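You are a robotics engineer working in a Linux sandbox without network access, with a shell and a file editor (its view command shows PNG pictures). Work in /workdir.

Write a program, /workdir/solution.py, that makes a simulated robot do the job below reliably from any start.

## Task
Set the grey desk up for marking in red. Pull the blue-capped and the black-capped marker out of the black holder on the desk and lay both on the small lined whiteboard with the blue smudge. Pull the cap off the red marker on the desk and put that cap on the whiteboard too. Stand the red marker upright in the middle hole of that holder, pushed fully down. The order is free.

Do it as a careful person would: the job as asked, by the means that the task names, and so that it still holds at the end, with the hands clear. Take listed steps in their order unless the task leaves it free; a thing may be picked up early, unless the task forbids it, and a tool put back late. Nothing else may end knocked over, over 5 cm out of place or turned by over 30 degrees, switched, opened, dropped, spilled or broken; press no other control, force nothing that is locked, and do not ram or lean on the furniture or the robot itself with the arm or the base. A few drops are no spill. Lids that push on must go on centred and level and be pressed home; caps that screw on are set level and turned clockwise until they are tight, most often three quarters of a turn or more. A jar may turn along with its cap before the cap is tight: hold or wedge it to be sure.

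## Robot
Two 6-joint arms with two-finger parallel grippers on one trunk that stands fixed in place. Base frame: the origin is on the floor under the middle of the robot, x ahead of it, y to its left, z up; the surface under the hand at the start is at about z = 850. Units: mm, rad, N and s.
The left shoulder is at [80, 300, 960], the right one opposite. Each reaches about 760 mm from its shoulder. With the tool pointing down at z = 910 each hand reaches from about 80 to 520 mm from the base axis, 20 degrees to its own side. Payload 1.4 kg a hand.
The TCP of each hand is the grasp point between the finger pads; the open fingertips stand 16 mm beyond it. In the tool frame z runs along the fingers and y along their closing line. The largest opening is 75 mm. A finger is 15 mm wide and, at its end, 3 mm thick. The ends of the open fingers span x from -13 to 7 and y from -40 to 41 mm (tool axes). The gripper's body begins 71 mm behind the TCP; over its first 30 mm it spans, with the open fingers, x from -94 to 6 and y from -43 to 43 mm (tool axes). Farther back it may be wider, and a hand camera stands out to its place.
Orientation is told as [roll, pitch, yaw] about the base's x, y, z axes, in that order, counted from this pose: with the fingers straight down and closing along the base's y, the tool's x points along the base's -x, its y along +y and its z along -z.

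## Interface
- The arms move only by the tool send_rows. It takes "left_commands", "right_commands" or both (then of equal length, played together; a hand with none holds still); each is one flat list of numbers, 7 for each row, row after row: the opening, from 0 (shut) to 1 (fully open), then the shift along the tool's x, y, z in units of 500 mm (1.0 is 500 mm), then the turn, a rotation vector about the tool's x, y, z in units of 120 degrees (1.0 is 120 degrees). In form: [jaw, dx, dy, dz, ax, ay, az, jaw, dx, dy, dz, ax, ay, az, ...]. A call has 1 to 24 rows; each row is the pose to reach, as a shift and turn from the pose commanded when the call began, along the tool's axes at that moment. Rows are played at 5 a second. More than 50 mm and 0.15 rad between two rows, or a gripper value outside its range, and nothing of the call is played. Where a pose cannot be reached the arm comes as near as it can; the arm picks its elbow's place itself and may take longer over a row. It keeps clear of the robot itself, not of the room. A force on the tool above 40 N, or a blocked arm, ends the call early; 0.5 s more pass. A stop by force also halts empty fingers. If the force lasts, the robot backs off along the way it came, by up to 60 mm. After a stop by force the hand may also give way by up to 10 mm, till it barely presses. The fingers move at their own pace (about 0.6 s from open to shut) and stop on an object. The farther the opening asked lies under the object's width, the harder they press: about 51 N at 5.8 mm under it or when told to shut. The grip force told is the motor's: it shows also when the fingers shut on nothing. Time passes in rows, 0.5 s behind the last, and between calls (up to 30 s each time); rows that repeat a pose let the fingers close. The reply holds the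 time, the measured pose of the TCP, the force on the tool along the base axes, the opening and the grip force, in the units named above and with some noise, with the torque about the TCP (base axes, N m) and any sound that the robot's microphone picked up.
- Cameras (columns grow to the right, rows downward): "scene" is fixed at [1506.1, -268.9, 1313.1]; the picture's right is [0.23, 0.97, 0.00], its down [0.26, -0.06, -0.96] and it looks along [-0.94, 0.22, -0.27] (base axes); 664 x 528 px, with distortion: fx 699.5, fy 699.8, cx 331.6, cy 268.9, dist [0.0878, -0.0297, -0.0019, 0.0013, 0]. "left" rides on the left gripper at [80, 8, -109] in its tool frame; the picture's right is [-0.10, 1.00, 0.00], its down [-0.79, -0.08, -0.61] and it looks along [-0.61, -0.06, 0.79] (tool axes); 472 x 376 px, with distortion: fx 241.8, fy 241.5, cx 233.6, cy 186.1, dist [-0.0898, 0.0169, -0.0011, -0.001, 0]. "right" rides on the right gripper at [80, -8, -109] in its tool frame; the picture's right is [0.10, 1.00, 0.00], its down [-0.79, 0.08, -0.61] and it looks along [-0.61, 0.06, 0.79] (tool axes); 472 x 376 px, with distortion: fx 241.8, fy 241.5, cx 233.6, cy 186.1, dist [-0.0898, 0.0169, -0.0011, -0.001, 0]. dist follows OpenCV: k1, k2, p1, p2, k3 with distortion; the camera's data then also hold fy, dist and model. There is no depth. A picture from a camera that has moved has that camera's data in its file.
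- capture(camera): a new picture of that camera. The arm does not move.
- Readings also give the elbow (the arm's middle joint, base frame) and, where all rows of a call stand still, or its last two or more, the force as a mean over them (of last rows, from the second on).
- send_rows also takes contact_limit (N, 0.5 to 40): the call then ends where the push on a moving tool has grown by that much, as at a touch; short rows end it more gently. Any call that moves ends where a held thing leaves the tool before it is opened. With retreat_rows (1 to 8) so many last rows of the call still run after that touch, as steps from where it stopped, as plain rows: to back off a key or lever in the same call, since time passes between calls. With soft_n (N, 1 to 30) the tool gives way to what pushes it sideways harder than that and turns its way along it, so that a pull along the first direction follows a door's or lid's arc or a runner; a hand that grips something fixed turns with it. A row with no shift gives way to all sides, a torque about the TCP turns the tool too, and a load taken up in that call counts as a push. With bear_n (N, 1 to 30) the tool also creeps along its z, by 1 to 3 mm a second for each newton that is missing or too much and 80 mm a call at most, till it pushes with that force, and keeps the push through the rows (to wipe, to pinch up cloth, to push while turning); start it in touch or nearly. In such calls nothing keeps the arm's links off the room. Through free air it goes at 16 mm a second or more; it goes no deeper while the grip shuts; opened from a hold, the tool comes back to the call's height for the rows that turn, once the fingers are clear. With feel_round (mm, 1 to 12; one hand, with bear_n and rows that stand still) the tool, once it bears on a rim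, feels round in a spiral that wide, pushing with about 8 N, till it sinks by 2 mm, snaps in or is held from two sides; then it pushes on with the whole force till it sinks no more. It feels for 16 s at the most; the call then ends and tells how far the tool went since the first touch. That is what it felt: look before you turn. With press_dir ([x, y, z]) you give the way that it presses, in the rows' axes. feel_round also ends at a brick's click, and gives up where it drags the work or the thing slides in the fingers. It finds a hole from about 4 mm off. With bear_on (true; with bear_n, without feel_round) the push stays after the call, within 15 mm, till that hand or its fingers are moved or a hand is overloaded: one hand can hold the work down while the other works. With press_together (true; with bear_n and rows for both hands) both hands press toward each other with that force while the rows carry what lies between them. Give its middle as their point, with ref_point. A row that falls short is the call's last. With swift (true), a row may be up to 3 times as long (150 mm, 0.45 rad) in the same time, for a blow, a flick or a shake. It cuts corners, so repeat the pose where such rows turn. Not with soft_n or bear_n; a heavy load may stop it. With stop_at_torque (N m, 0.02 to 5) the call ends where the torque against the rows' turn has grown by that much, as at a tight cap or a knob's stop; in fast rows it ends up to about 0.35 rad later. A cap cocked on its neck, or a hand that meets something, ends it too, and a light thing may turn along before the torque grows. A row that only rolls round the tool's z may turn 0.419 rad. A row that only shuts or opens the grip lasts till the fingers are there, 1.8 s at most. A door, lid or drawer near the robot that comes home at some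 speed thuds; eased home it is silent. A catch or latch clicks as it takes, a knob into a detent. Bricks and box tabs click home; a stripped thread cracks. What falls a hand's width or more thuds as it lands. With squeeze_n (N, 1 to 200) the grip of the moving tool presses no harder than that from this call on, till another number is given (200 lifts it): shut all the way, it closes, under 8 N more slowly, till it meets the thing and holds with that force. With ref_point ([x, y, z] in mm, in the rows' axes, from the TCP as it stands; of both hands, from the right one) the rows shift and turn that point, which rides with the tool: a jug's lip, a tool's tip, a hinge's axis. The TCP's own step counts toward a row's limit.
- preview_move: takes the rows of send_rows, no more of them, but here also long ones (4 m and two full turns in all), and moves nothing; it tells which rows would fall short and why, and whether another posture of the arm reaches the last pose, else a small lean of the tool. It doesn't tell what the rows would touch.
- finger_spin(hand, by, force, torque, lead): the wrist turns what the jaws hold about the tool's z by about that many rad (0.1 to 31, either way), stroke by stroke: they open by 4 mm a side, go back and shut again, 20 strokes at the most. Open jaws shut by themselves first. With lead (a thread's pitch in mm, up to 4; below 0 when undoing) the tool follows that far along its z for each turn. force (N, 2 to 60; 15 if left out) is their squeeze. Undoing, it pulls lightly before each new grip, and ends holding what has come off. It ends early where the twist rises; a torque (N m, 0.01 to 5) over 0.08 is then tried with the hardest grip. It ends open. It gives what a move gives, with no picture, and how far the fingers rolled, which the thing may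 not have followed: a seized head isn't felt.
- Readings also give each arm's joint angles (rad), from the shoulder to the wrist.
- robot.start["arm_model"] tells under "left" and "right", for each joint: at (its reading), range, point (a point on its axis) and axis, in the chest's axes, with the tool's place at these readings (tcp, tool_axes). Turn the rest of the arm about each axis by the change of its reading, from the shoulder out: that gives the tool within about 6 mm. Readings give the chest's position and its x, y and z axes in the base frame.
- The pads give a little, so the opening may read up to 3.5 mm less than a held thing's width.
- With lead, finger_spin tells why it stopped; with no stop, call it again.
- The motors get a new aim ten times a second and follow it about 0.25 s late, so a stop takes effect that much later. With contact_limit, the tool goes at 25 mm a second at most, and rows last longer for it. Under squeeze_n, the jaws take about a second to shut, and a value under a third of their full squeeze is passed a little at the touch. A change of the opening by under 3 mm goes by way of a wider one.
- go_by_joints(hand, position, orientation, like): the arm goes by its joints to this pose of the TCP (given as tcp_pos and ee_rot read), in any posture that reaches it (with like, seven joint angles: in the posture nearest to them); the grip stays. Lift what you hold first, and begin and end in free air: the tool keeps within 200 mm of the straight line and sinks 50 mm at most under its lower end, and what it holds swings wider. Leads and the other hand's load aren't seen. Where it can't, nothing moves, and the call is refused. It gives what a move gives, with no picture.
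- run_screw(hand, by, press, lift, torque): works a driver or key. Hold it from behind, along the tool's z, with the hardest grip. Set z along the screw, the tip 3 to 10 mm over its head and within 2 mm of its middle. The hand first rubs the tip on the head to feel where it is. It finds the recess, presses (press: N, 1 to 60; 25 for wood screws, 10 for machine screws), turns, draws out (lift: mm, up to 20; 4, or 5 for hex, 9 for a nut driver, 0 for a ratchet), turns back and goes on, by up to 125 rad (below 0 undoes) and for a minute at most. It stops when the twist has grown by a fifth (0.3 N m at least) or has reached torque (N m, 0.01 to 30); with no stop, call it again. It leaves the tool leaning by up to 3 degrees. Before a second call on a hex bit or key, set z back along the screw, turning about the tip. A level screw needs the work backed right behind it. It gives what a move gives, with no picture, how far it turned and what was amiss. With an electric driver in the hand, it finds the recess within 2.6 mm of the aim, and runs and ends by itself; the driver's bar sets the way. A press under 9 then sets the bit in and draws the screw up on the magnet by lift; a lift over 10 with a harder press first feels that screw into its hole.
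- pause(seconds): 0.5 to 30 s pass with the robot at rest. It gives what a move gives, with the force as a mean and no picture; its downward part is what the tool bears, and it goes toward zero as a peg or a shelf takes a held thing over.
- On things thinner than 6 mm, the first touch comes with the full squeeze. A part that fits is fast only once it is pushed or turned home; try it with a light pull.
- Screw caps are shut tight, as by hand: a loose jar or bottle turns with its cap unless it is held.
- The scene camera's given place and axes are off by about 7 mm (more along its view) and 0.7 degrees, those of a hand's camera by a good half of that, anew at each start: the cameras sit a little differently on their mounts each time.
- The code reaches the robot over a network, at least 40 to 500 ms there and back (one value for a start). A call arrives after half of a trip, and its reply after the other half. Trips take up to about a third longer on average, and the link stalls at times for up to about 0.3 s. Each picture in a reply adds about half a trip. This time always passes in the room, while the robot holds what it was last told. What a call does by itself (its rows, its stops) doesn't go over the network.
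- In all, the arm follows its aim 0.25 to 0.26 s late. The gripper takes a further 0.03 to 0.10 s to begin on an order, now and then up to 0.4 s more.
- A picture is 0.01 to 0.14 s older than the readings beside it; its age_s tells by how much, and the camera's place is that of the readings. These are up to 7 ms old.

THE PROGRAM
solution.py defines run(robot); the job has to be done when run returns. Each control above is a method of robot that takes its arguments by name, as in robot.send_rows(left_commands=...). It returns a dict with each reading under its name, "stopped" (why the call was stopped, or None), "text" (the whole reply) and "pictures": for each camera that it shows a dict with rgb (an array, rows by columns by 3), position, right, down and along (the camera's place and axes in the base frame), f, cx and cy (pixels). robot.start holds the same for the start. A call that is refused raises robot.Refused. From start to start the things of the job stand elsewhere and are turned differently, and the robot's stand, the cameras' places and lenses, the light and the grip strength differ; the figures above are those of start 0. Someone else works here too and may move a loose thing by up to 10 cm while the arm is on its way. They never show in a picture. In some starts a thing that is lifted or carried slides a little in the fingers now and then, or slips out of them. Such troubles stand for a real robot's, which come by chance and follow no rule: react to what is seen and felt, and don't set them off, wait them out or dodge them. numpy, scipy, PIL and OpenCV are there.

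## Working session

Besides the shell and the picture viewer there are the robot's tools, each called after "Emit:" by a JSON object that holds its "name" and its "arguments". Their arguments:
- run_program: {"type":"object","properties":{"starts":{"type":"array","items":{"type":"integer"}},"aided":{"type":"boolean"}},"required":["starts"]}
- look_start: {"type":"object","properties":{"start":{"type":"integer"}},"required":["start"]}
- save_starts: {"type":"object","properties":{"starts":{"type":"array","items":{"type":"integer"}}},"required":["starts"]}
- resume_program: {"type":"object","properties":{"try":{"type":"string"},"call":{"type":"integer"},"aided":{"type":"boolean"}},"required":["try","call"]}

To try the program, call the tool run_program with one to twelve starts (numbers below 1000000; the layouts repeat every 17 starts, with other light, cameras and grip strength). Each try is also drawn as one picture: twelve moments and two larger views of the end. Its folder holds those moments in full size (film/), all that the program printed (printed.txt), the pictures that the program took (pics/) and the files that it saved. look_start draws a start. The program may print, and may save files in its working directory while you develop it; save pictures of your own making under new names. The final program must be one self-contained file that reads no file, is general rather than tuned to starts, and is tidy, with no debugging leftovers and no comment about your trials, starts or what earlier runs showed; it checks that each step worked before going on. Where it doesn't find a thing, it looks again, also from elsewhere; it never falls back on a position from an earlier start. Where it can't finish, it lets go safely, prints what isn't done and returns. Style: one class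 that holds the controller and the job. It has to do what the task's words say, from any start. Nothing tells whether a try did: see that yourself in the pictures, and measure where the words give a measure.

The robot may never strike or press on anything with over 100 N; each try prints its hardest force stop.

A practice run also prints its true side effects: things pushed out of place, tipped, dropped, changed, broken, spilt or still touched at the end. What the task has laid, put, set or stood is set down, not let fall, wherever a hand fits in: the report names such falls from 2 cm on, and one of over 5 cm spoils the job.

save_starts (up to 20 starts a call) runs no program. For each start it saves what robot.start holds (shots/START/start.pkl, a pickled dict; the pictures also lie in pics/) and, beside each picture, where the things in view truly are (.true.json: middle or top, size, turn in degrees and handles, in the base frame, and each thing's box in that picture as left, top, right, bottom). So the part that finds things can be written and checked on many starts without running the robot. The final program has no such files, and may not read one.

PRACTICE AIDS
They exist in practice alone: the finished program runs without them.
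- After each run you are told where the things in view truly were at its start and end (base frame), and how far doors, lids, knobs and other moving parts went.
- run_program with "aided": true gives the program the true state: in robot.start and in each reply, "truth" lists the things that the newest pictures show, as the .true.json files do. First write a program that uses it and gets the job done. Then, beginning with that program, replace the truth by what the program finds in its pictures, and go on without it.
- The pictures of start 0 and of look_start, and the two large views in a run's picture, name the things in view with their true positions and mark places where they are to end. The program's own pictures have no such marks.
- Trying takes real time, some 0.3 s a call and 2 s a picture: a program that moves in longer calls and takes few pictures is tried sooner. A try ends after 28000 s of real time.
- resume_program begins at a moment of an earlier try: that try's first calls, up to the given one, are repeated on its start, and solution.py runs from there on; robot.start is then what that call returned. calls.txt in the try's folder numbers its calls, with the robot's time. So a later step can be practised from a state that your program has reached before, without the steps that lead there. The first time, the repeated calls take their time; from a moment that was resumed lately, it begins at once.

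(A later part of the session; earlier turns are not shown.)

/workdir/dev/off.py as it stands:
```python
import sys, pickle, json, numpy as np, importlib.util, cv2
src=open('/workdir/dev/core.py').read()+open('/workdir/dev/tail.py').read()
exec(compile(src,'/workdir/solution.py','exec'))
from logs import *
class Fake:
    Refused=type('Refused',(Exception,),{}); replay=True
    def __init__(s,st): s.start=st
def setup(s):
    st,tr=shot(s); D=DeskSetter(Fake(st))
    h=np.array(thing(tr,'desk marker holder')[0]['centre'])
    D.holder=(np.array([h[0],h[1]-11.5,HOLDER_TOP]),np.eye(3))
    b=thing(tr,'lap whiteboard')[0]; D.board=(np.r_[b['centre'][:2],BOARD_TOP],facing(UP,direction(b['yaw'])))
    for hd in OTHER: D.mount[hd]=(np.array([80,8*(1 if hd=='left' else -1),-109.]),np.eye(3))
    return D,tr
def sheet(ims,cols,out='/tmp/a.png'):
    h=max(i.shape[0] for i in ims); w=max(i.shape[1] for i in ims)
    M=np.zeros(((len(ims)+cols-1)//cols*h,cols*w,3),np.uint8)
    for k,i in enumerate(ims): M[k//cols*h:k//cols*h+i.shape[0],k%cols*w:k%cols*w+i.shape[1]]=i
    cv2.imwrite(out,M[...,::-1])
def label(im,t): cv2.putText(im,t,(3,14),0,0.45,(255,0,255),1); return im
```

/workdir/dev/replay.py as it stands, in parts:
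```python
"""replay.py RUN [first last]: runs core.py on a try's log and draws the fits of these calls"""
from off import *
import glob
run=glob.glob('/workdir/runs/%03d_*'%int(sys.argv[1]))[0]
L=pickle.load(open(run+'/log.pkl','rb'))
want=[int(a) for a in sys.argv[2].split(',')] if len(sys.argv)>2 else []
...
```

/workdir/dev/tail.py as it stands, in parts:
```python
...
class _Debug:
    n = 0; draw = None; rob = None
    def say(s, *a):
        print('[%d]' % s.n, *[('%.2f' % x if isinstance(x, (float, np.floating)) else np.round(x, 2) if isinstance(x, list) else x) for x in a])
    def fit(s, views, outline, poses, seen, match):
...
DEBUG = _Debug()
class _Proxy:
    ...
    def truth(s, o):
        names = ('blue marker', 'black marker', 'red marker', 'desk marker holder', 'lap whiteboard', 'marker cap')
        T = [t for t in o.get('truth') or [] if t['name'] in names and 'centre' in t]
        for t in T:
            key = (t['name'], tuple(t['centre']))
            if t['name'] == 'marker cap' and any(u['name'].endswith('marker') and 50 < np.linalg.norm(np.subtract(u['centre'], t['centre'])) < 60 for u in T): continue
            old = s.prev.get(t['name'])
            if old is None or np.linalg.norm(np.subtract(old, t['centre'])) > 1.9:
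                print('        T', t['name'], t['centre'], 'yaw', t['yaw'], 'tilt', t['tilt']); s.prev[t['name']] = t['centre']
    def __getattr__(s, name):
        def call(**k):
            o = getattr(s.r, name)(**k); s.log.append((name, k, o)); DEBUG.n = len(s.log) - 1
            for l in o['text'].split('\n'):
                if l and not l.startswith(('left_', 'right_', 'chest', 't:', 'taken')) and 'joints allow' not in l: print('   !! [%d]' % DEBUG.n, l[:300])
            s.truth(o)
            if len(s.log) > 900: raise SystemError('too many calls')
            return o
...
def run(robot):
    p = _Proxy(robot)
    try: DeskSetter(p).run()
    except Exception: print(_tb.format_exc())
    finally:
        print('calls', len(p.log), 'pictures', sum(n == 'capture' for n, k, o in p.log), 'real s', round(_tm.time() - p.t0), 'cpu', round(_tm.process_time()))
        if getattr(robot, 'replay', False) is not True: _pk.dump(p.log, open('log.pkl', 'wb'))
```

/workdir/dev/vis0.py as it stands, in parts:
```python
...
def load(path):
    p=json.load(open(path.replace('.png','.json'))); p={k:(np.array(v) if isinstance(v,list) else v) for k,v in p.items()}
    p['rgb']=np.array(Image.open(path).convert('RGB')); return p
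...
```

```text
   !! [255] stops so far: 2, the hardest at 40 N
[255] steer left [463.49 127.14 911.44] err [-1.69  1.16 -1.04] 0.02
[255] ===== check the desk
[256] holder 0.97 [0.79] [601.6  -73.66 911.76] 5.22
[257] holder 0.97 [0.79] [601.75 -73.69 912.07] 5.23
[258] holder 0.90 [0.76] [629.74 -77.71 931.69] 7.47
[258] sight 2 0.47 0.13 tail [  4.15  -1.82 -28.26] axis [0.02 0.01 1.  ] c66 [ 5.38 -1.04 37.73]
Could not check the desk: the red marker does not show at the holder.
   !! [259] stops so far: 2, the hardest at 40 N
[259] steer left [459.57 144.73 967.57] err [0.33 0.47 0.93] 0.00
[259] ===== stand red in the middle hole
[260] holder 0.96 [0.79] [601.7  -73.68 912.06] 5.24
[261] holder 0.97 [0.79] [601.82 -73.7  912.05] 5.22
[261] standing red [0.   0.94 0.  ]
[261] ===== check the desk
[262] holder 0.97 [0.79] [601.59 -73.63 911.93] 5.26
[263] holder 0.97 [0.79] [601.93 -73.74 912.18] 5.22
[264] holder 1.00 [0.74] [631.59 -76.59 931.8 ] 7.70
[264] sight 2 0.88 0.67 tail [  6.57  -2.97 -30.39] axis [-0.05  0.04  1.  ] c66 [ 3.15 -0.46 35.47]
[265] board 1.00 0.89 [445.58 192.3  852.62] 88.50
   !! [266] stops so far: 2, the hardest at 40 N
   !! [267] stops so far: 2, the hardest at 40 N
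[267] travel left [ 367.28  206.81 1029.76] err [0.22 1.39 0.74] route 0 88.10 148.54
[268] board 0.82 0.87 [477.28 175.55 869.48] 91.00
[268] lying black 0.98 0.57 [460.3  102.63 862.2 ] [0.96 0.28 0.01]
[268] lying blue 0.97 0.77 [456.48 243.55 858.98] [ 0.74 -0.67  0.04]
[268] lying cap 1.00 0.92 [484.09 169.13 856.83] [ 0.94 -0.35 -0.01]
[268] ===== take the left hand away
   !! [269] stops so far: 2, the hardest at 40 N
[269] travel left [440. 300. 980.] err [ 1.3 -0.3 -2.5] route 0 97.49 259.67
[269] ===== take the right hand away
The desk is set up.
calls 270 pictures 103 real s 838 cpu 49

start 103: the program ran to its end; ended at 209 s after 148 calls; force stops 0; side effects: none; picture: runs/012_start103/film.png
truly, at the start (base frame, mm): blue marker middle [600.0, -93.0, 948.0], turned -90.0 degrees; lap whiteboard middle [468.0, 86.0, 852.0], turned 2.0 degrees; black marker middle [600.0, -170.0, 948.0], turned -50.0 degrees; red marker middle [519.0, -184.0, 856.0], turned 0.0 degrees; lap whiteboard top [468.0, 86.0, 855.0], turned 2.0 degrees; desk marker holder second hole top [600.0, -131.0, 882.0], turned -90.0 degrees; marker cap middle [519.0, -128.0, 857.0], turned 0.0 degrees; marker cap middle [600.0, -170.0, 1004.0], turned -50.0 degrees; desk marker holder middle [600.0, -120.0, 881.0], turned -90.0 degrees; marker cap middle [600.0, -93.0, 1004.0], turned -90.0 degrees; board cleaner spray middle [720.0, 455.0, 962.0], turned 60.0 degrees; board eraser middle [710.0, 15.0, 865.0], turned -6.0 degrees
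truly, at the end (base frame, mm): blue marker middle [440.0, 95.0, 861.0], turned -49.0 degrees; lap whiteboard middle [468.0, 86.0, 852.0], turned 2.0 degrees; black marker middle [519.0, 87.0, 861.0], turned -36.0 degrees; red marker middle [602.0, -130.0, 948.0], turned -118.0 degrees; lap whiteboard top [468.0, 86.0, 855.0], turned 2.0 degrees; desk marker holder second hole top [600.0, -131.0, 882.0], turned -90.0 degrees; marker cap middle [397.0, 143.0, 862.0], turned 91.0 degrees; marker cap middle [483.0, 132.0, 862.0], turned -49.0 degrees; desk marker holder middle [600.0, -120.0, 881.0], turned -90.0 degrees; marker cap middle [488.0, 40.0, 862.0], turned -36.0 degrees; board eraser middle [710.0, 15.0, 865.0], turned -6.0 degrees; pendant reset key middle [752.0, -584.0, 897.0], slid to -0.0 (shut 0.0, open 2.0)
truly, parts that move: pendant reset key slides from 0 (shut) to 2 (open) mm: -0 at the start, -0 to -0 on the way, -0 at the end; laptop space bar slides from 0 (shut) to 2 (open) mm: -0 at the start, -0 to -0 on the way, -0 at the end; board cleaner spray trigger turns from 0 (shut) to 20 (open) degrees: -0 at the start, -0 to -0 on the way, -0 at the end
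25] holder 0.97 [0.9] [ 599.38 -132.91  910.23] -1.69
[125] sight 2 0.99 0.70 tail [ 2.58 -0.19 15.49] axis [0. 0. 1.] c66 [ 2.77  0.11 81.49]
        T red marker [599.0, -131.0, 988.0] yaw -119.0 tilt 1
[126] steer right [ 580.62 -132.91 1016.21] err [-0.02 -0.49 -1.11] 0.00
[127] steer right [ 580.62 -132.91 1012.21] err [-0.42 -0.09  1.69] 0.02
        T red marker [599.0, -131.0, 983.0] yaw -119.0 tilt 1
[128] steer right [ 580.62 -132.91 1009.21] err [-0.02 -0.19  1.19] 0.00
        T red marker [598.0, -131.0, 970.0] yaw -119.0 tilt 1
[129] steer right [ 580.62 -132.91  998.21] err [-0.22  0.11 -0.91] 0.00
[129] entered [-0.22  0.13 -7.91]
        T red marker [599.0, -131.0, 956.0] yaw -118.0 tilt 1
[130] steer right [ 580.62 -132.91  985.21] err [ 0.08  0.21 -1.51] 0.00
        T red marker [599.0, -130.0, 951.0] yaw -119.0 tilt 1
[131] steer right [ 580.7 -132.7  979.7] err [ 0.6  0.1 -0.9] 0.00
        T red marker [599.0, -131.0, 948.0] yaw -118.0 tilt 1
[132] steer right [ 580.7 -132.7  975.7] err [ 0.   0.3 -0.6] 0.02
[133] steer right [ 580.7 -132.7  971.7] err [0.8 0.6 3.5] 0.00
[134] steer right [ 580.7 -132.7  967.7] err [0.9 0.2 6.9] 0.00
[137] holder 1.00 [0.68] [ 603.28 -132.54  912.26] -0.37
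[138] holder 0.97 [0.78] [ 599.91 -132.52  910.46] -1.62
[138] sight 2 1.00 0.58 tail [  0.88   1.85 -30.05] axis [-0.01 -0.    1.  ] c66 [ 0.24  1.83 35.94]
        T red marker [602.0, -130.0, 948.0] yaw -118.0 tilt 0
[140] steer right [ 524.38 -149.78  985.99] err [ 0.62  0.68 -1.29] 0.00
[140] ===== check the desk
[141] travel right [ 440. -300.  980.] err [1.7 0.2 1.5] route 0 40.89 40.96
[142] holder 1.00 [0.7] [ 603.58 -132.58  912.43] -0.37
[143] holder 1.00 [0.7] [ 603.48 -132.57  911.94] -0.36
[144] holder 0.97 [0.81] [ 600.13 -132.3   910.77] -1.59
[144] sight 2 1.00 0.88 tail [  0.32   2.75 -30.37] axis [ 0.02 -0.01  1.  ] c66 [ 1.43  1.88 35.61]
[145] board 1.00 0.93 [474.08  86.12 855.98] 1.59
[146] travel left [ 400.05  112.2  1032.81] err [-0.25 -1.2  -0.41] route 0 147.81 90.91
[147] board 0.87 0.98 [469.63  88.13 852.23] 0.98
[147] lying black 0.95 0.86 [517.55  88.01 859.6 ] [-0.57 -0.82  0.01]
[147] lying blue 1.00 0.89 [442.37  97.18 858.38] [0.76 0.65 0.01]
[147] lying cap 0.97 0.99 [400.65 146.12 858.55] [ 1.  0. -0.]
[147] ===== take the left hand away
[148] travel left [440. 300. 980.] err [-0.5 -0.1  1.6] route 0 97.49 240.71
[148] ===== take the right hand away
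The desk is set up.
calls 149 pictures 55 real s 409 cpu 23

start 104: the program ran to its end; ended at 206 s after 146 calls; force stops 0; side effects: none; picture: runs/012_start104/film.png
truly, at the start (base frame, mm): blue marker middle [550.0, -43.0, 948.0], turned -90.0 degrees; lap whiteboard middle [442.0, 252.0, 852.0], turned 2.0 degrees; black marker middle [550.0, -120.0, 948.0], turned -50.0 degrees; red marker middle [469.0, -134.0, 856.0], turned 0.0 degrees; lap whiteboard top [442.0, 252.0, 855.0], turned 2.0 degrees; desk marker holder second hole top [550.0, -81.0, 882.0], turned -90.0 degrees; marker cap middle [469.0, -78.0, 857.0], turned 0.0 degrees; marker cap middle [550.0, -120.0, 1004.0], turned -50.0 degrees; desk marker holder middle [550.0, -70.0, 881.0], turned -90.0 degrees; marker cap middle [550.0, -43.0, 1004.0], turned -90.0 degrees; board cleaner spray middle [670.0, 505.0, 962.0], turned 60.0 degrees; board eraser middle [660.0, 65.0, 865.0], turned -6.0 degrees; pendant reset key middle [702.0, -534.0, 897.0], slid to -0.0 (shut 0.0, open 2.0); teach pendant middle [749.0, -513.0, 881.0], turned -89.0 degrees; used paper cup middle [775.0, 510.0, 906.0], turned -90.0 degrees
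truly, at the end (base frame, mm): blue marker middle [425.0, 265.0, 861.0], turned -99.0 degrees; lap whiteboard middle [442.0, 253.0, 852.0], turned 2.0 degrees; black marker middle [412.0, 218.0, 861.0], turned 79.0 degrees; red marker middle [552.0, -79.0, 948.0], turned -105.0 degrees; lap whiteboard top [442.0, 253.0, 855.0], turned 2.0 degrees; desk marker holder second hole top [550.0, -81.0, 882.0], turned -90.0 degrees; marker cap middle [443.0, 310.0, 862.0], turned 91.0 degrees; marker cap middle [482.0, 256.0, 861.0], turned -97.0 degrees; marker cap middle [468.0, 210.0, 862.0], turned 79.0 degrees; desk marker holder middle [550.0, -70.0, 881.0], turned -90.0 degrees; board cleaner spray trigger middle [655.0, 478.0, 1030.0], turned to -0.0 degrees (shut 0.0, open 20.0); board cleaner spray middle [670.0, 505.0, 962.0], turned 60.0 degrees; board eraser middle [660.0, 65.0, 865.0], turned -6.0 degrees; pendant reset key middle [702.0, -534.0, 897.0], slid to -0.0 (shut 0.0, open 2.0); teach pendant middle [749.0, -513.0, 881.0], turned -89.0 degrees; used paper cup middle [775.0, 510.0, 906.0], turned -90.0 degrees
truly, parts that move: pendant reset key slides from 0 (shut) to 2 (open) mm: -0 at the start, -0 to -0 on the way, -0 at the end; board cleaner spray trigger turns from 0 (shut) to 20 (open) degrees: -0 at the start, -0 to -0 on the way, -0 at the end; laptop space bar slides from 0 (shut) to 2 (open) mm: -0 at the start, -0 to -0 on the way, -0 at the end
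      T red marker [549.0, -80.0, 985.0] yaw -104.0 tilt 0
[123] steer right [544.48 -80.54 997.82] err [-0.08 -0.36 -0.32] 0.02
        T red marker [548.0, -80.0, 983.0] yaw -104.0 tilt 0
[124] steer right [544.48 -80.54 994.82] err [-1.18  0.04  0.38] 0.02
[125] steer right [544.48 -80.54 994.12] err [0.72 0.04 1.78] 0.01
        T red marker [549.0, -80.0, 980.0] yaw -104.0 tilt 0
[126] steer right [544.48 -80.54 993.42] err [ 0.22  0.24 -0.72] 0.01
        T red marker [549.0, -80.0, 972.0] yaw -104.0 tilt 0
[127] steer right [544.48 -80.54 983.82] err [ 0.12 -0.76  1.08] 0.00
[127] entered [-0.04 -0.81 -5.94]
        T red marker [550.0, -80.0, 959.0] yaw -104.0 tilt 0
[128] steer right [544.48 -80.54 970.82] err [ 0.22  1.04 -0.02] 0.00
        T red marker [550.0, -79.0, 954.0] yaw -104.0 tilt 0
[129] steer right [544.7 -79.5 966.8] err [ 0.7  0.  -0.3] 0.00
        T red marker [550.0, -79.0, 951.0] yaw -104.0 tilt 0
[130] steer right [544.7 -79.5 962.8] err [ 0.4 -0.2  0.1] 0.00
        T red marker [550.0, -80.0, 948.0] yaw -104.0 tilt 0
[131] steer right [544.7 -79.5 958.8] err [0.4 0.  1.1] 0.00
[132] steer right [544.7 -79.5 954.8] err [ 1.3 -0.1  4.9] 0.00
[135] holder 1.00 [0.78] [560.87 -83.13 912.13] 0.81
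[136] holder 0.81 [0.63] [550.33 -77.79 900.21] -0.07
[136] sight 2 0.97 0.39 tail [  1.71   0.88 -30.65] axis [-0.01 -0.    1.  ] c66 [ 0.98  0.64 35.35]
        T red marker [552.0, -79.0, 948.0] yaw -105.0 tilt 0
[138] steer right [ 490.81 -103.99  969.5 ] err [-1.01  0.49 -0.1 ] 0.00
[138] ===== check the desk
[139] travel right [ 440. -300.  980.] err [-0.5  0.3  3.1] route 2 22.26 46.09
[140] holder 1.00 [0.78] [561.85 -83.03 912.6 ] 0.85
[141] holder 1.00 [0.78] [561.62 -83.05 911.88] 0.86
[142] holder 0.80 [0.68] [550.44 -77.65 900.4 ] -0.22
[142] sight 2 0.97 0.68 tail [ -0.32   3.65 -30.76] axis [ 0.02 -0.02  1.  ] c66 [ 1.2   2.09 35.2 ]
[143] board 1.00 0.97 [444.31 251.61 852.51] 2.47
[144] travel left [ 372.45  252.27 1027.5 ] err [0.75 1.43 1.2 ] route 0 145.08 84.45
[145] board 0.87 0.92 [439.15 262.78 846.  ] 1.74
[145] lying black 0.99 0.79 [418.5  221.45 849.52] [ 0.99 -0.15  0.01]
[145] lying blue 0.99 0.64 [431.02 277.95 851.48] [ 0.99 -0.17  0.01]
[145] lying cap 1.00 0.77 [439.   319.84 858.37] [ 1. -0. -0.]
[145] ===== take the left hand away
[146] travel left [440. 300. 980.] err [ 0.3 -1.2  2. ] route 0 97.49 271.52
[146] ===== take the right hand away
The desk is set up.
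calls 147 pictures 55 real s 412 cpu 22

start 105: the program ran to its end; ended at 175 s after 149 calls; force stops 0; side effects: desk marker black/cap came off; picture: runs/012_start105/film.png
truly, at the start (base frame, mm): blue marker middle [550.0, -43.0, 948.0], turned -90.0 degrees; lap whiteboard middle [431.0, 202.0, 852.0], turned -73.0 degrees; black marker middle [550.0, -120.0, 948.0], turned -50.0 degrees; red marker middle [469.0, -134.0, 856.0], turned 0.0 degrees; lap whiteboard top [431.0, 202.0, 855.0], turned -73.0 degrees; desk marker holder second hole top [550.0, -81.0, 882.0], turned -90.0 degrees; marker cap middle [469.0, -78.0, 857.0], turned 0.0 degrees; marker cap middle [550.0, -120.0, 1004.0], turned -50.0 degrees; desk marker holder middle [550.0, -70.0, 881.0], turned -90.0 degrees; marker cap middle [550.0, -43.0, 1004.0], turned -90.0 degrees; board cleaner spray middle [670.0, 505.0, 962.0], turned 60.0 degrees; board eraser middle [660.0, 65.0, 865.0], turned -6.0 degrees; pendant reset key middle [702.0, -534.0, 897.0], slid to -0.0 (shut 0.0, open 2.0); teach pendant middle [749.0, -513.0, 881.0], turned -89.0 degrees; used paper cup middle [775.0, 510.0, 906.0], turned -90.0 degrees
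truly, at the end (base frame, mm): blue marker middle [423.0, 203.0, 861.0], turned -127.0 degrees; lap whiteboard middle [431.0, 202.0, 852.0], turned -73.0 degrees; black marker middle [433.0, 253.0, 860.0], turned -126.0 degrees; red marker middle [551.0, -80.0, 948.0], turned -133.0 degrees; lap whiteboard top [431.0, 202.0, 855.0], turned -73.0 degrees; desk marker holder second hole top [550.0, -81.0, 882.0], turned -90.0 degrees; marker cap middle [481.0, 216.0, 862.0], turned 49.0 degrees; marker cap middle [467.0, 168.0, 862.0], turned -127.0 degrees; marker cap middle [407.0, 150.0, 862.0], turned -127.0 degrees; desk marker holder middle [550.0, -70.0, 881.0], turned -90.0 degrees; board cleaner spray trigger middle [655.0, 478.0, 1030.0], turned to -0.0 degrees (shut 0.0, open 20.0); board cleaner spray middle [670.0, 505.0, 962.0], turned 60.0 degrees; board eraser middle [660.0, 65.0, 865.0], turned -6.0 degrees; pendant reset key middle [702.0, -534.0, 897.0], slid to -0.0 (shut 0.0, open 2.0); used paper cup middle [775.0, 510.0, 906.0], turned -90.0 degrees; teach pendant middle [749.0, -513.0, 881.0], turned -89.0 degrees
truly, parts that move: pendant reset key slides from 0 (shut) to 2 (open) mm: -0 at the start, -0 to -0 on the way, -0 at the end; board cleaner spray trigger turns from 0 (shut) to 20 (open) degrees: -0 at the start, -0 to -0 on the way, -0 at the end; laptop space bar slides from 0 (shut) to 2 (open) mm: -0 at the start, -0 to -0 on the way, -0 at the end
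23 -83.71 912.43] -2.41
[126] sight 2 0.99 0.77 tail [ 2.17  0.7  20.7 ] axis [-0.01 -0.    1.  ] c66 [ 1.81  0.57 86.69]
        T red marker [549.0, -82.0, 988.0] yaw -133.0 tilt 0
[127] steer right [547.03 -88.2  989.9 ] err [-0.83  0.8  -1.  ] 0.00
        T red marker [549.0, -82.0, 984.0] yaw -133.0 tilt 1
[128] steer right [547.03 -88.2  985.9 ] err [-0.13 -1.   -1.  ] 0.00
        T red marker [549.0, -82.0, 982.0] yaw -133.0 tilt 1
[129] steer right [547.03 -88.2  982.9 ] err [-0.13  0.7  -0.  ] 0.01
        T red marker [550.0, -82.0, 972.0] yaw -133.0 tilt 1
[130] steer right [547.03 -88.2  971.9 ] err [ 0.87 -0.7   0.9 ] 0.00
[130] entered [ 0.8  -0.76 -6.12]
        T red marker [549.0, -82.0, 958.0] yaw -133.0 tilt 0
[131] steer right [547.03 -88.2  958.9 ] err [ 0.07  0.1  -0.1 ] 0.00
        T red marker [549.0, -82.0, 954.0] yaw -133.0 tilt 0
[132] steer right [547.1 -88.1 954.8] err [-0.6 -0.1  0.2] 0.00
        T red marker [549.0, -82.0, 949.0] yaw -133.0 tilt 0
[133] steer right [547.1 -88.1 950.8] err [-0.3 -0.2 -0.6] 0.00
[134] steer right [547.1 -88.1 946.8] err [0.7 0.  1.5] 0.02
[135] steer right [547.1 -88.1 942.8] err [0.7 0.7 5.4] 0.00
[138] holder 1.00 [0.65] [556.85 -79.72 911.48] 0.36
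[139] holder 0.90 [0.65] [548.32 -83.68 912.24] -2.43
[139] sight 2 1.00 0.64 tail [  1.29   0.75 -29.89] axis [-0.02 -0.02  1.  ] c66 [-0.04 -0.45 36.09]
        T red marker [551.0, -80.0, 948.0] yaw -133.0 tilt 0
[141] steer right [ 493.68 -111.58  965.84] err [0.42 0.18 1.96] 0.00
[141] ===== check the desk
[142] travel right [ 440. -300.  980.] err [-1.   1.2  2.7] route 0 34.31 46.71
[143] holder 1.00 [0.66] [558.04 -80.07 912.27] 0.46
[144] holder 1.00 [0.66] [557.99 -80.05 911.97] 0.47
[145] holder 0.93 [0.72] [548.31 -83.77 912.43] -2.43
[145] sight 2 1.00 0.85 tail [  1.37   1.27 -30.26] axis [ 0.01 -0.    1.  ] c66 [ 1.76  0.99 35.74]
[146] board 1.00 0.96 [439.76 202.78 857.53] -72.53
[147] travel left [ 356.54  215.63 1035.2 ] err [ 0.36 -1.23  0.7 ] route 0 146.69 97.89
[148] board 0.91 0.98 [428.27 201.85 850.55] -75.22
[148] lying black 0.99 0.77 [441.67 253.92 855.76] [ 0.76 -0.65  0.  ]
[148] lying blue 1.00 0.72 [426.69 201.09 855.5 ] [ 0.77 -0.64  0.01]
[148] lying cap 1.00 0.85 [405.2  148.39 858.01] [ 0.77 -0.64 -0.  ]
[148] ===== take the left hand away
[149] travel left [440. 300. 980.] err [0.6 2.1 0.8] route 0 97.49 250.02
[149] ===== take the right hand away
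The desk is set up.
calls 150 pictures 55 real s 356 cpu 22
```

```bash
cd /workdir/runs; for d in 01[2-9]_*; do echo "== $d"; grep -E "Could not|Not done|set up|Traceback|Error|^calls|!!" $d/printed.txt | cut -c1-200; done
```

```text
== 012_start100
   !! [18] heard: pop
   !! [46] heard: pop
   !! [50] heard: snap
   !! [53] heard: pop
   !! [91] heard: pop
The desk is set up.
calls 142 pictures 53 real s 349 cpu 22
== 012_start101
   !! [100] heard: pop
The desk is set up.
calls 149 pictures 55 real s 373 cpu 23
== 012_start102
Could not lay blue on the whiteboard: blue is not where it was seen.
Could not lay blue on the whiteboard: the fingers missed blue (gap 0 mm).
Could not lay blue on the whiteboard: the fingers missed blue (gap 0 mm).
Could not lay black on the whiteboard: black is not where it was seen.
Could not lay black on the whiteboard: black is not where it was seen.
Could not lay black on the whiteboard: black is not where it was seen.
   !! [111] heard: pop
Could not stand red in the middle hole: the left hand does not see the holder.
   !! [134] stops so far: 1, the hardest at 40 N
   !! [134] stopped in row 4 (left hand): the force on the tool passed its limit at 40 N (the readings are from after the stop); the commanded pose is now the measured one
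Could not back off: a move ended early (stopped in row 4 (left hand): the force on the tool passed its limit at 40 N (the readings are from after the stop); the commanded pose is now the measured one)
   !! [135] stops so far: 1, the hardest at 40 N
   !! [138] stops so far: 1, the hardest at 40 N
   !! [139] stops so far: 1, the hardest at 40 N
   !! [140] stops so far: 1, the hardest at 40 N
   !! [143] stops so far: 1, the hardest at 40 N
   !! [146] stops so far: 1, the hardest at 40 N
   !! [147] stops so far: 1, the hardest at 40 N
   !! [148] stops so far: 1, the hardest at 40 N
   !! [149] stops so far: 1, the hardest at 40 N
   !! [150] stops so far: 1, the hardest at 40 N
   !! [151] stops so far: 1, the hardest at 40 N
   !! [152] stops so far: 1, the hardest at 40 N
   !! [153] stops so far: 1, the hardest at 40 N
   !! [154] stops so far: 1, the hardest at 40 N
   !! [155] stops so far: 1, the hardest at 40 N
   !! [156] stops so far: 1, the hardest at 40 N
   !! [157] stops so far: 1, the hardest at 40 N
   !! [158] stops so far: 1, the hardest at 40 N
   !! [159] stops so far: 1, the hardest at 40 N
Could not stand red in the middle hole: the left hand does not see the holder.
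   !! [162] stops so far: 1, the hardest at 40 N
   !! [163] stops so far: 2, the hardest at 40 N
   !! [163] stopped in row 1 (left hand): the force on the tool passed its limit at 40 N (the readings are from after the stop); the commanded pose is now the measured one
Could not back off: a move ended early (stopped in row 1 (left hand): the force on the tool passed its limit at 40 N (the readings are from after the stop); the commanded pose is now the measured one)
   !! [166] stops so far: 2, the hardest at 40 N
   !! [167] stops so far: 2, the hardest at 40 N
   !! [169] stops so far: 2, the hardest at 40 N
   !! [170] stops so far: 2, the hardest at 40 N
   !! [171] stops so far: 2, the hardest at 40 N
   !! [174] stops so far: 2, the hardest at 40 N
   !! [177] stops so far: 2, the hardest at 40 N
   !! [178] stops so far: 2, the hardest at 40 N
   !! [179] stops so far: 2, the hardest at 40 N
   !! [180] stops so far: 2, the hardest at 40 N
   !! [181] stops so far: 2, the hardest at 40 N
   !! [182] stops so far: 2, the hardest at 40 N
   !! [183] stops so far: 2, the hardest at 40 N
   !! [184] stops so far: 2, the hardest at 40 N
   !! [185] stops so far: 2, the hardest at 40 N
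   !! [186] stops so far: 2, the hardest at 40 N
   !! [187] stops so far: 2, the hardest at 40 N
   !! [190] stops so far: 2, the hardest at 40 N
   !! [191] stops so far: 2, the hardest at 40 N
   !! [195] stops so far: 2, the hardest at 40 N
   !! [196] stops so far: 2, the hardest at 40 N
   !! [197] stops so far: 2, the hardest at 40 N
   !! [199] stops so far: 2, the hardest at 40 N
   !! [201] stops so far: 2, the hardest at 40 N
   !! [203] stops so far: 2, the hardest at 40 N
   !! [204] stops so far: 2, the hardest at 40 N
   !! [205] stops so far: 2, the hardest at 40 N
   !! [206] stops so far: 2, the hardest at 40 N
   !! [207] stops so far: 2, the hardest at 40 N
   !! [208] stops so far: 2, the hardest at 40 N
   !! [212] stops so far: 2, the hardest at 40 N
   !! [215] stops so far: 2, the hardest at 40 N
   !! [216] stops so far: 2, the hardest at 40 N
   !! [217] stops so far: 2, the hardest at 40 N
   !! [218] stops so far: 2, the hardest at 40 N
   !! [219] stops so far: 2, the hardest at 40 N
   !! [220] stops so far: 2, the hardest at 40 N
   !! [223] stops so far: 2, the hardest at 40 N
   !! [224] stops so far: 2, the hardest at 40 N
   !! [225] stops so far: 2, the hardest at 40 N
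   !! [227] stops so far: 2, the hardest at 40 N
   !! [228] stops so far: 2, the hardest at 40 N
   !! [229] stops so far: 2, the hardest at 40 N
   !! [231] stops so far: 2, the hardest at 40 N
   !! [232] stops so far: 2, the hardest at 40 N
   !! [234] stops so far: 2, the hardest at 40 N
   !! [236] stops so far: 2, the hardest at 40 N
   !! [238] stops so far: 2, the hardest at 40 N
   !! [239] stops so far: 2, the hardest at 40 N
   !! [240] stops so far: 2, the hardest at 40 N
   !! [241] stops so far: 2, the hardest at 40 N
   !! [242] left hand out of reach, approached as far as the arm can: row 5 (row 5: the arm is stretched; short by 8.0 mm and 0.0 rad)
   !! [242] stops so far: 2, the hardest at 40 N
Could not lay black on the whiteboard: a move ended early (out of reach).
   !! [243] stops so far: 2, the hardest at 40 N
   !! [246] stops so far: 2, the hardest at 40 N
   !! [249] stops so far: 2, the hardest at 40 N
   !! [250] stops so far: 2, the hardest at 40 N
   !! [251] stops so far: 2, the hardest at 40 N
   !! [252] stops so far: 2, the hardest at 40 N
   !! [253] stops so far: 2, the hardest at 40 N
   !! [254] stops so far: 2, the hardest at 40 N
   !! [255] stops so far: 2, the hardest at 40 N
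Could not check the desk: the red marker does not show at the holder.
   !! [259] stops so far: 2, the hardest at 40 N
   !! [266] stops so far: 2, the hardest at 40 N
   !! [267] stops so far: 2, the hardest at 40 N
   !! [269] stops so far: 2, the hardest at 40 N
The desk is set up.
calls 270 pictures 103 real s 838 cpu 49
== 012_start103
   !! [100] heard: pop
The desk is set up.
calls 149 pictures 55 real s 409 cpu 23
== 012_start104
   !! [18] heard: pop
   !! [96] heard: pop
The desk is set up.
calls 147 pictures 55 real s 412 cpu 22
== 012_start105
   !! [45] heard: pop
   !! [92] heard: pop
The desk is set up.
calls 150 pictures 55 real s 356 cpu 22
== 012_start98
   !! [112] heard: pop
The desk is set up.
calls 161 pictures 61 real s 416 cpu 33
== 012_start99
Could not lay blue on the whiteboard: blue is not where it was seen.
Could not lay blue on the whiteboard: blue is not where it was seen.
Could not lay blue on the whiteboard: blue is not where it was seen.
Could not lay black on the whiteboard: black is not where it was seen.
Could not lay black on the whiteboard: black is not where it was seen.
Could not lay black on the whiteboard: black is not where it was seen.
   !! [107] heard: pop
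Could not stand red in the middle hole: the left hand does not see the holder.
   !! [181] stops so far: 1
   !! [181] stopped in row 5 (left hand): the arm was blocked; the commanded pose is now the measured one
Could not lay blue on the whiteboard: a move ended early (stopped in row 5 (left hand): the arm was blocked; the commanded pose is now the measured one).
   !! [182] stops so far: 1
   !! [185] stops so far: 1
   !! [188] stops so far: 1
   !! [189] stops so far: 1
   !! [190] stops so far: 1
   !! [191] stops so far: 1
   !! [192] stops so far: 1
   !! [193] stops so far: 1
   !! [194] stops so far: 1
   !! [195] stops so far: 1
   !! [196] stops so far: 1
   !! [197] stops so far: 1
   !! [198] stops so far: 1
   !! [199] stops so far: 1
   !! [202] stops so far: 1
   !! [203] stops so far: 1
   !! [205] stops so far: 1
   !! [206] stops so far: 1
   !! [207] stops so far: 1
   !! [209] stops so far: 1
   !! [210] stops so far: 1
Could not lay black on the whiteboard: black is not where it was seen.
   !! [212] stops so far: 1
   !! [215] stops so far: 1
   !! [216] stops so far: 1
   !! [218] stops so far: 1
   !! [219] stops so far: 1
   !! [220] stops so far: 1
   !! [222] stops so far: 1
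   !! [223] stops so far: 1
Could not lay black on the whiteboard: black is not where it was seen.
   !! [225] stops so far: 1
   !! [228] stops so far: 1
   !! [229] stops so far: 1
   !! [231] stops so far: 1
   !! [232] stops so far: 1
   !! [233] stops so far: 1
Could not lay black on the whiteboard: no free hand reaches black.
   !! [236] stops so far: 1
   !! [237] stops so far: 1
   !! [238] stops so far: 1
   !! [240] stops so far: 1
   !! [241] stops so far: 1
   !! [242] stops so far: 1
Could not lay black on the whiteboard: black is not where it was seen.
   !! [244] stops so far: 1
   !! [247] stops so far: 1
   !! [248] stops so far: 1
   !! [249] stops so far: 1
   !! [251] stops so far: 1
   !! [252] stops so far: 1
   !! [253] stops so far: 1
Could not lay black on the whiteboard: black is not where it was seen.
   !! [255] stops so far: 1
   !! [258] stops so far: 1
   !! [259] stops so far: 1
   !! [260] stops so far: 1
   !! [262] stops so far: 1
   !! [263] stops so far: 1
   !! [264] stops so far: 1
Could not lay black on the whiteboard: black is not where it was seen.
   !! [266] stops so far: 1
   !! [269] stops so far: 1
   !! [270] stops so far: 1
   !! [271] stops so far: 1
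   !! [273] stops so far: 1
   !! [274] stops so far: 1
   !! [275] stops so far: 1
Could not lay black on the whiteboard: black is not where it was seen.
   !! [277] stops so far: 1
   !! [280] stops so far: 1
   !! [281] stops so far: 1
   !! [282] stops so far: 1
   !! [284] stops so far: 1
   !! [285] stops so far: 1
   !! [286] stops so far: 1
Could not lay black on the whiteboard: black is not where it was seen.
   !! [288] stops so far: 1
   !! [291] stops so far: 1
   !! [292] stops so far: 1
   !! [293] stops so far: 1
   !! [295] stops so far: 1
   !! [296] stops so far: 1
   !! [297] stops so far: 1
Could not lay black on the whiteboard: black is not where it was seen.
   !! [299] stops so far: 1
   !! [300] stops so far: 1
Not done: lay black on the whiteboard; check the desk.
calls 301 pictures 108 real s 948 cpu 73
```

```bash
cd /workdir/dev; python3 - <<'E'
s=open('tail.py').read()
s=s.replace("""    def say(s, *a):
        print('[%d]' % s.n,""","""    out = None
    def put(s, *a): print(*a, file=s.out, flush=True)
    def say(s, *a):
        s.put('[%d]' % s.n,""")
s=s.replace("print('        T'","DEBUG.put('        T'").replace("and 'joints allow' not in l: print('   !! [%d]' % DEBUG.n, l[:300])","and 'joints allow' not in l and 'stops so far' not in l: print('   !! [%d]' % DEBUG.n, l[:150])")
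s=s.replace("""    p = _Proxy(robot)
""","""    global print
    DEBUG.out = open('debug.txt', 'w'); real = print
    def print(*a, **k):
        real(*a, **k)
        if 'file' not in k: real(*a, file=DEBUG.out)
    p = _Proxy(robot)
""").replace("    global print\n    DEBUG.out = open('debug.txt', 'w'); real = print\n    def print(*a, **k):\n        real(*a, **k)\n        if 'file' not in k: real(*a, file=DEBUG.out)\n","    import builtins\n    DEBUG.out = open('debug.txt', 'w')\n    def both(*a, **k):\n        builtins.print(*a, **k)\n        if 'file' not in k: builtins.print(*a, file=DEBUG.out)\n    globals()['print'] = both\n")
open('tail.py','w').write(s)
s=open('replay.py').read()
s=s.replace("run=glob.glob('/workdir/runs/%03d_*'%int(sys.argv[1]))[0]","run=sorted(glob.glob('/workdir/runs/*_start%s'%sys.argv[1]))[-1]")
open('replay.py','w').write(s)
E
cd ../runs; grep -v "stops so far" 012_start99/printed.txt | cut -c1-150 | sed -n 1,42p; echo; grep -v "stops so far" 012_start102/printed.txt | cut -c1-150 | sed -n 14,75p
```

```text
        T blue marker [650.0, -43.0, 948.0] yaw -90.0 tilt 0
        T lap whiteboard [543.0, 171.0, 852.0] yaw -87.0 tilt 0
        T black marker [650.0, -120.0, 948.0] yaw -50.0 tilt 0
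        T red marker [569.0, -134.0, 856.0] yaw 0.0 tilt 89
        T desk marker holder [650.0, -70.0, 881.0] yaw -90.0 tilt 0
[0] mount left [  76.78   -0.45 -110.86] 0.89
[0] mount right [  83.93   -9.96 -111.91] 0.80
[0] ===== find the markers
[1] holder 1.00 [0.63 0.5 ] [651.78 -71.14 916.08] -0.76
[2] holder 1.00 [0.62] [652.15 -71.15 912.24] -0.73
[2] standing blue [0. 0. 1.]
[3] holder 1.00 [0.62] [651.97 -71.13 912.13] -0.73
[4] holder 1.00 [0.62] [652.5  -71.18 912.37] -0.73
[4] standing black [0.95 0.51]
[4] ===== lay blue on the whiteboard
[5] board 1.00 0.98 [540.88 184.23 851.15] -87.11
[6] holder 1.00 [0.62] [652.81 -71.2  912.58] -0.73
[7] holder 1.00 [0.62] [652.38 -71.17 911.7 ] -0.72
[7] standing blue [0. 1.]
[8] travel right [ 440. -300.  980.] err [0.1 1.  0.1] route 29 12.62 179.64
        T lap whiteboard [558.0, 236.0, 852.0] yaw -87.0 tilt 0
[10] travel left [ 562.06   18.46 1042.15] err [-0.76  0.14 -1.75] route 61 16.81 80.62
[11] close_in blue 0.62 0.20 [637.4  -22.53 953.  ] [-0.   -0.01  1.  ] skew [ 1.74 -0.85  0.02]
Could not lay blue on the whiteboard: blue is not where it was seen.
[12] steer left [ 517.88   42.96 1054.97] err [ 0.42 -1.06  2.13] 0.00
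[12] ===== lay blue on the whiteboard
[13] board 0.77 0.54 [564.44 214.92 854.98] -87.22
[14] holder 1.00 [0.62] [652.08 -71.15 911.5 ] -0.76
[15] travel left [440. 300. 980.] err [-0.3  1.4  0.6] route 0 97.49 168.10
[16] travel right [ 489.51 -100.83 1018.58] err [ 0.09 -0.57 -0.88] route 6 97.17 119.63
[17] lying blue 0.32 0.10 [562.38 171.11 858.92] [ 0.18 -0.98  0.01]
[17] holder 0.92 [0.54] [649.69 -79.95 911.22] -0.36
[17] standing blue [0. 1.]
[18] travel right [ 440. -300.  980.] err [-1.2 -1.3  0.1] route 6 97.49 119.23
[19] travel left [ 561.38   18.56 1042.15] err [-1.18 -0.36 -4.75] route 0 97.20 80.62
[20] close_in blue 0.63 0.14 [642.05 -27.6  954.43] [-0.01 -0.01  1.  ] skew [ 3.55 -2.38  0.03]
Could not lay blue on the whiteboard: blue is not where it was seen.
[21] steer left [ 517.08   43.02 1052.37] err [2.82 0.68 3.73] 0.00
[21] ===== lay blue on the whiteboard
[22] board 1.00 0.99 [556.94 249.64 851.66] -87.13
[23] holder 1.00 [0.62] [651.79 -71.13 911.8 ] -0.75
[24] travel left [440. 300. 980.] err [-1.6 -1.5  1.1] route 0 97.49 166.82

[4] standing black [0.87 0.54]
[4] ===== lay blue on the whiteboard
[5] board 1.00 0.93 [467.22 178.49 854.09] 88.49
[6] holder 0.94 [0.63] [602.92 -88.23 911.93] 0.40
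[7] holder 0.94 [0.63] [602.89 -88.23 911.98] 0.38
[7] standing blue [0. 1.]
[8] travel right [ 440. -300.  980.] err [0.  0.3 0. ] route 29 12.50 133.32
[10] travel left [ 514.75    6.97 1042.15] err [ 0.05  1.63 -1.55] route 61 14.22 80.61
[11] close_in blue 0.68 0.02 [612.   -45.92 957.06] [ 0. -0.  1.] skew [-0.7  -1.78  0.13]
Could not lay blue on the whiteboard: blue is not where it was seen.
[12] steer left [ 472.99   35.64 1055.18] err [-1.39 -1.24  0.52] 0.00
[12] ===== lay blue on the whiteboard
[13] board 1.00 0.96 [466.92 178.65 854.04] 88.47
[14] holder 0.94 [0.62] [602.75 -88.18 911.9 ] 0.42
[15] travel left [440. 300. 980.] err [1.1 0.9 2.4] route 0 97.06 164.09
[16] travel right [ 437.02 -119.84 1021.38] err [ 0.78 -0.86 -0.58] route 0 97.41 122.58
[17] lying blue 0.58 0.35 [384.86 154.24 859.83] [-0.98  0.19 -0.  ]
[17] holder 0.88 [0.39] [614.93 -75.25 922.78] 6.95
[18] travel right [ 440. -300.  980.] err [0.2 0.8 0.9] route 0 97.49 122.24
[20] travel left [ 448.21  -27.94 1016.98] err [-1.51 -1.96 -5.58] route 6 98.24 113.31
[21] lying blue 0.00 0.05 [ 572.81 -176.25  858.93] [-0.95  0.31  0.  ]
[21] holder 0.95 [0.68] [604.39 -96.84 936.58] 2.92
[21] standing blue [0. 0.]
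[22] travel left [440. 300. 980.] err [4.7 0.7 6.2] route 6 97.49 110.50
[23] travel right [ 501.98 -133.62 1021.38] err [-1.98  1.22  0.22] route 3 97.69 72.78
[24] lying blue 0.71 0.39 [764.83 136.7  859.61] [-0.95  0.32  0.  ]
[24] holder 0.96 [0.53] [609.36 -81.76 919.46] 1.50
[24] standing blue [0. 1.]
[25] travel right [ 440. -300.  980.] err [-1.1 -1.9  0.6] route 3 97.49 73.90
[27] travel left [ 514.57    7.02 1042.15] err [-3.07  0.98  0.25] route 0 97.54 80.62
[28] close_in blue 0.67 0.43 [574.54 -39.53 968.19] [0.01 0.   1.  ] skew [-4.49 -1.57 -0.32]
[29] steer left [532.9  -12.04 984.84] err [ 2.7   0.04 -0.34] 0.00
[30] close_in blue 1.00 0.60 [565.12 -35.3  974.01] [0.02 0.   1.  ] skew [-0.49  2.93  0.93]
[31] steer left [561.26 -32.59 989.53] err [-0.66 -0.31 -0.13] 0.00
[32] close_in blue 1.00 0.57 [567.96 -36.7  973.3 ] [ 0.04 -0.01  1.  ] skew [-1.23  1.49  0.15]
[33] steer left [564.4  -34.14 988.92] err [ 0.6  -0.06  0.08] 0.00
Could not lay blue on the whiteboard: the fingers missed blue (gap 0 mm).
[36] steer left [ 524.65   -6.4  1006.34] err [ 1.45  0.7  -4.64] 0.00
[36] ===== lay blue on the whiteboard
[37] board 1.00 0.96 [467.28 178.56 854.3 ] 88.46
[38] holder 0.94 [0.62] [602.83 -88.2  912.05] 0.39
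[39] holder 0.94 [0.62] [602.68 -88.17 911.92] 0.40
[39] standing blue [0. 1.]
[41] travel left [ 514.67    7.   1042.15] err [-1.17 -0.1   2.25] route 0 61.95 62.49
[42] close_in blue 0.69 0.42 [575.35 -38.67 968.99] [0.01 0.   1.  ] skew [-4.6  -1.69 -0.32]
[43] steer left [533.71 -11.19 985.51] err [-1.41  1.99 -1.01] 0.00
[44] close_in blue 1.00 0.61 [565.87 -32.52 974.39] [ 0.02 -0.01  1.  ] skew [-0.68  2.84 -0.24]
[45] steer left [562.   -29.91 989.93] err [ 0.3  -0.99  2.47] 0.00
[46] close_in blue 1.00 0.60 [568.97 -36.95 973.7 ] [ 0.04 -0.03  1.  ] skew [-2.17  1.18  1.67]
[47] steer left [565.4  -34.64 989.36] err [-1.3   0.24  0.34] 0.00
Could not lay blue on the whiteboard: the fingers missed blue (gap 0 mm).
[50] steer left [ 522.39   -8.37 1006.78] err [ 2.01 -1.43 -2.78] 0.00
[50] ===== lay black on the whiteboard
[51] board 1.00 0.96 [467.44 178.51 854.31] 88.46
[52] holder 0.94 [0.62] [602.73 -88.17 911.95] 0.39
[53] holder 0.94 [0.62] [602.86 -88.2  912.07] 0.45
[53] standing black [0.87 0.54]
[55] travel left [ 510.79  -77.28 1042.15] err [-1.09  0.08  3.15] route 0 64.13 50.16
[56] close_in black 0.86 0.33 [ 633.7  -136.97  942.86] [0.01 0.01 1.  ] skew [-0.62  6.5   0.43]
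[57] steer left [ 590.45 -113.49  966.5 ] err [0.65 2.79 2.5 ] 0.01
[58] close_in black 0.54 0.28 [ 601.88 -138.47  941.9 ] [0.01 0.   1.  ] skew [1.53 3.8  0.67]
Could not lay black on the whiteboard: black is not where it was seen.
```

```bash
cd /workdir/dev; cat > sh.py <<'E'
"""sh.py START calls [scale] [cols]: shows the pictures of these calls"""
import sys,glob,pickle,cv2,numpy as np
a=sys.argv[1]; run=sorted(glob.glob('/workdir/runs/*_start%s'%a))[-1] if '_' not in a else '/workdir/runs/'+a
L=pickle.load(open(run+'/log.pkl','rb')); S=float(sys.argv[3]) if len(sys.argv)>3 else 1; cols=int(sys.argv[4]) if len(sys.argv)>4 else 3
ims=[]
for n in map(int,sys.argv[2].split(',')):
    for c,p in L[n][2]['pictures'].items():
        im=cv2.resize(p['rgb'],(int(472*S),int(376*S)),interpolation=cv2.INTER_AREA if S<1.4 else cv2.INTER_CUBIC); cv2.putText(im,'%d %s'%(n,c),(3,14),0,0.5,(255,0,255),1); ims.append(im)
h,w=ims[0].shape[:2]; M=np.zeros(((len(ims)+cols-1)//cols*h,cols*w,3),np.uint8)
for k,i in enumerate(ims): M[k//cols*h:k//cols*h+h,k%cols*w:k%cols*w+w]=i
cv2.imwrite('/tmp/a.png',M[...,::-1])
E
python3 sh.py 99 11,20,287; cp /tmp/a.png /tmp/b.png; python3 sh.py 102 11,30,32,56,17,21; python3 -c "
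import cv2,numpy as np
cv2.imwrite('/tmp/a.png',np.vstack([cv2.imread('/tmp/b.png'),cv2.imread('/tmp/a.png')]))"
```

```text
(no output)
```

View /tmp/a.png

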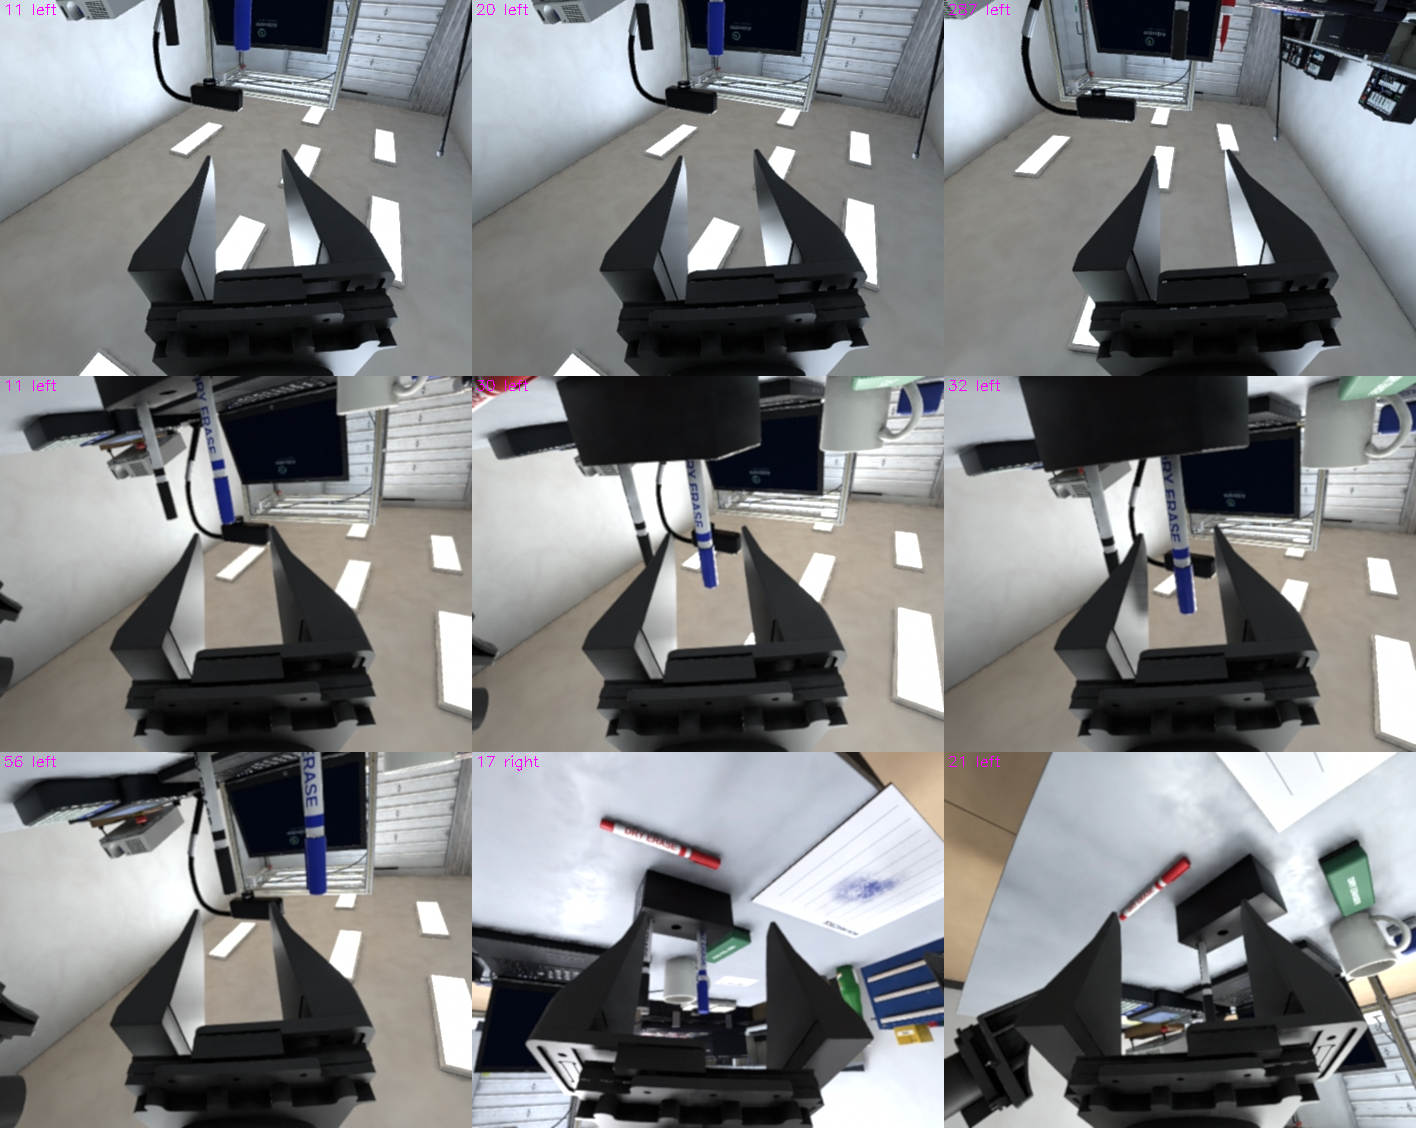

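```bash
cd /workdir/dev; grep mount ../runs/012*/printed.txt; mkdir -p /tmp/w; cd /tmp/w; PYTHONPATH=/workdir/dev python3 /workdir/dev/replay.py 102 0,28,30,32 1.6; grep -E "mount|close_in" debug.txt
```

```text
../runs/012_start100/printed.txt:[0] mount left [  77.18    3.86 -108.23] 0.91
../runs/012_start100/printed.txt:[0] mount right [  79.69   -8.82 -110.85] 0.91
../runs/012_start101/printed.txt:[0] mount left [  78.9    14.73 -102.88] 0.91
../runs/012_start101/printed.txt:[0] mount right [  76.94  -10.1  -104.96] 0.89
../runs/012_start102/printed.txt:[0] mount left [  77.09    7.13 -110.22] 0.91
../runs/012_start102/printed.txt:[0] mount right [  81.99  -10.22 -107.78] 0.90
../runs/012_start103/printed.txt:[0] mount left [  79.56   10.81 -107.86] 0.91
../runs/012_start103/printed.txt:[0] mount right [  81.18   -6.78 -111.31] 0.89
../runs/012_start104/printed.txt:[0] mount left [  83.86    8.28 -114.95] 0.89
../runs/012_start104/printed.txt:[0] mount right [  74.77   -6.84 -109.19] 0.91
../runs/012_start105/printed.txt:[0] mount left [  74.61    8.17 -103.62] 0.91
../runs/012_start105/printed.txt:[0] mount right [  76.31   -7.38 -108.03] 0.91
../runs/012_start98/printed.txt:[0] mount left [  72.75    6.29 -106.35] 0.93
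../runs/012_start98/printed.txt:[0] mount right [  79.53   -8.14 -110.85] 0.90
../runs/012_start99/printed.txt:[0] mount left [  76.78   -0.45 -110.86] 0.89
../runs/012_start99/printed.txt:[0] mount right [  83.93   -9.96 -111.91] 0.80Traceback (most recent call last):
  File "/workdir/dev/replay.py", line 2, in <module>
    from off import *
  File "/workdir/dev/off.py", line 1, in <module>
    import sys, pickle, json, numpy as np, importlib.util, cv2
ModuleNotFoundError: No module named 'cv2'
grep: debug.txt: No such file or directory
```

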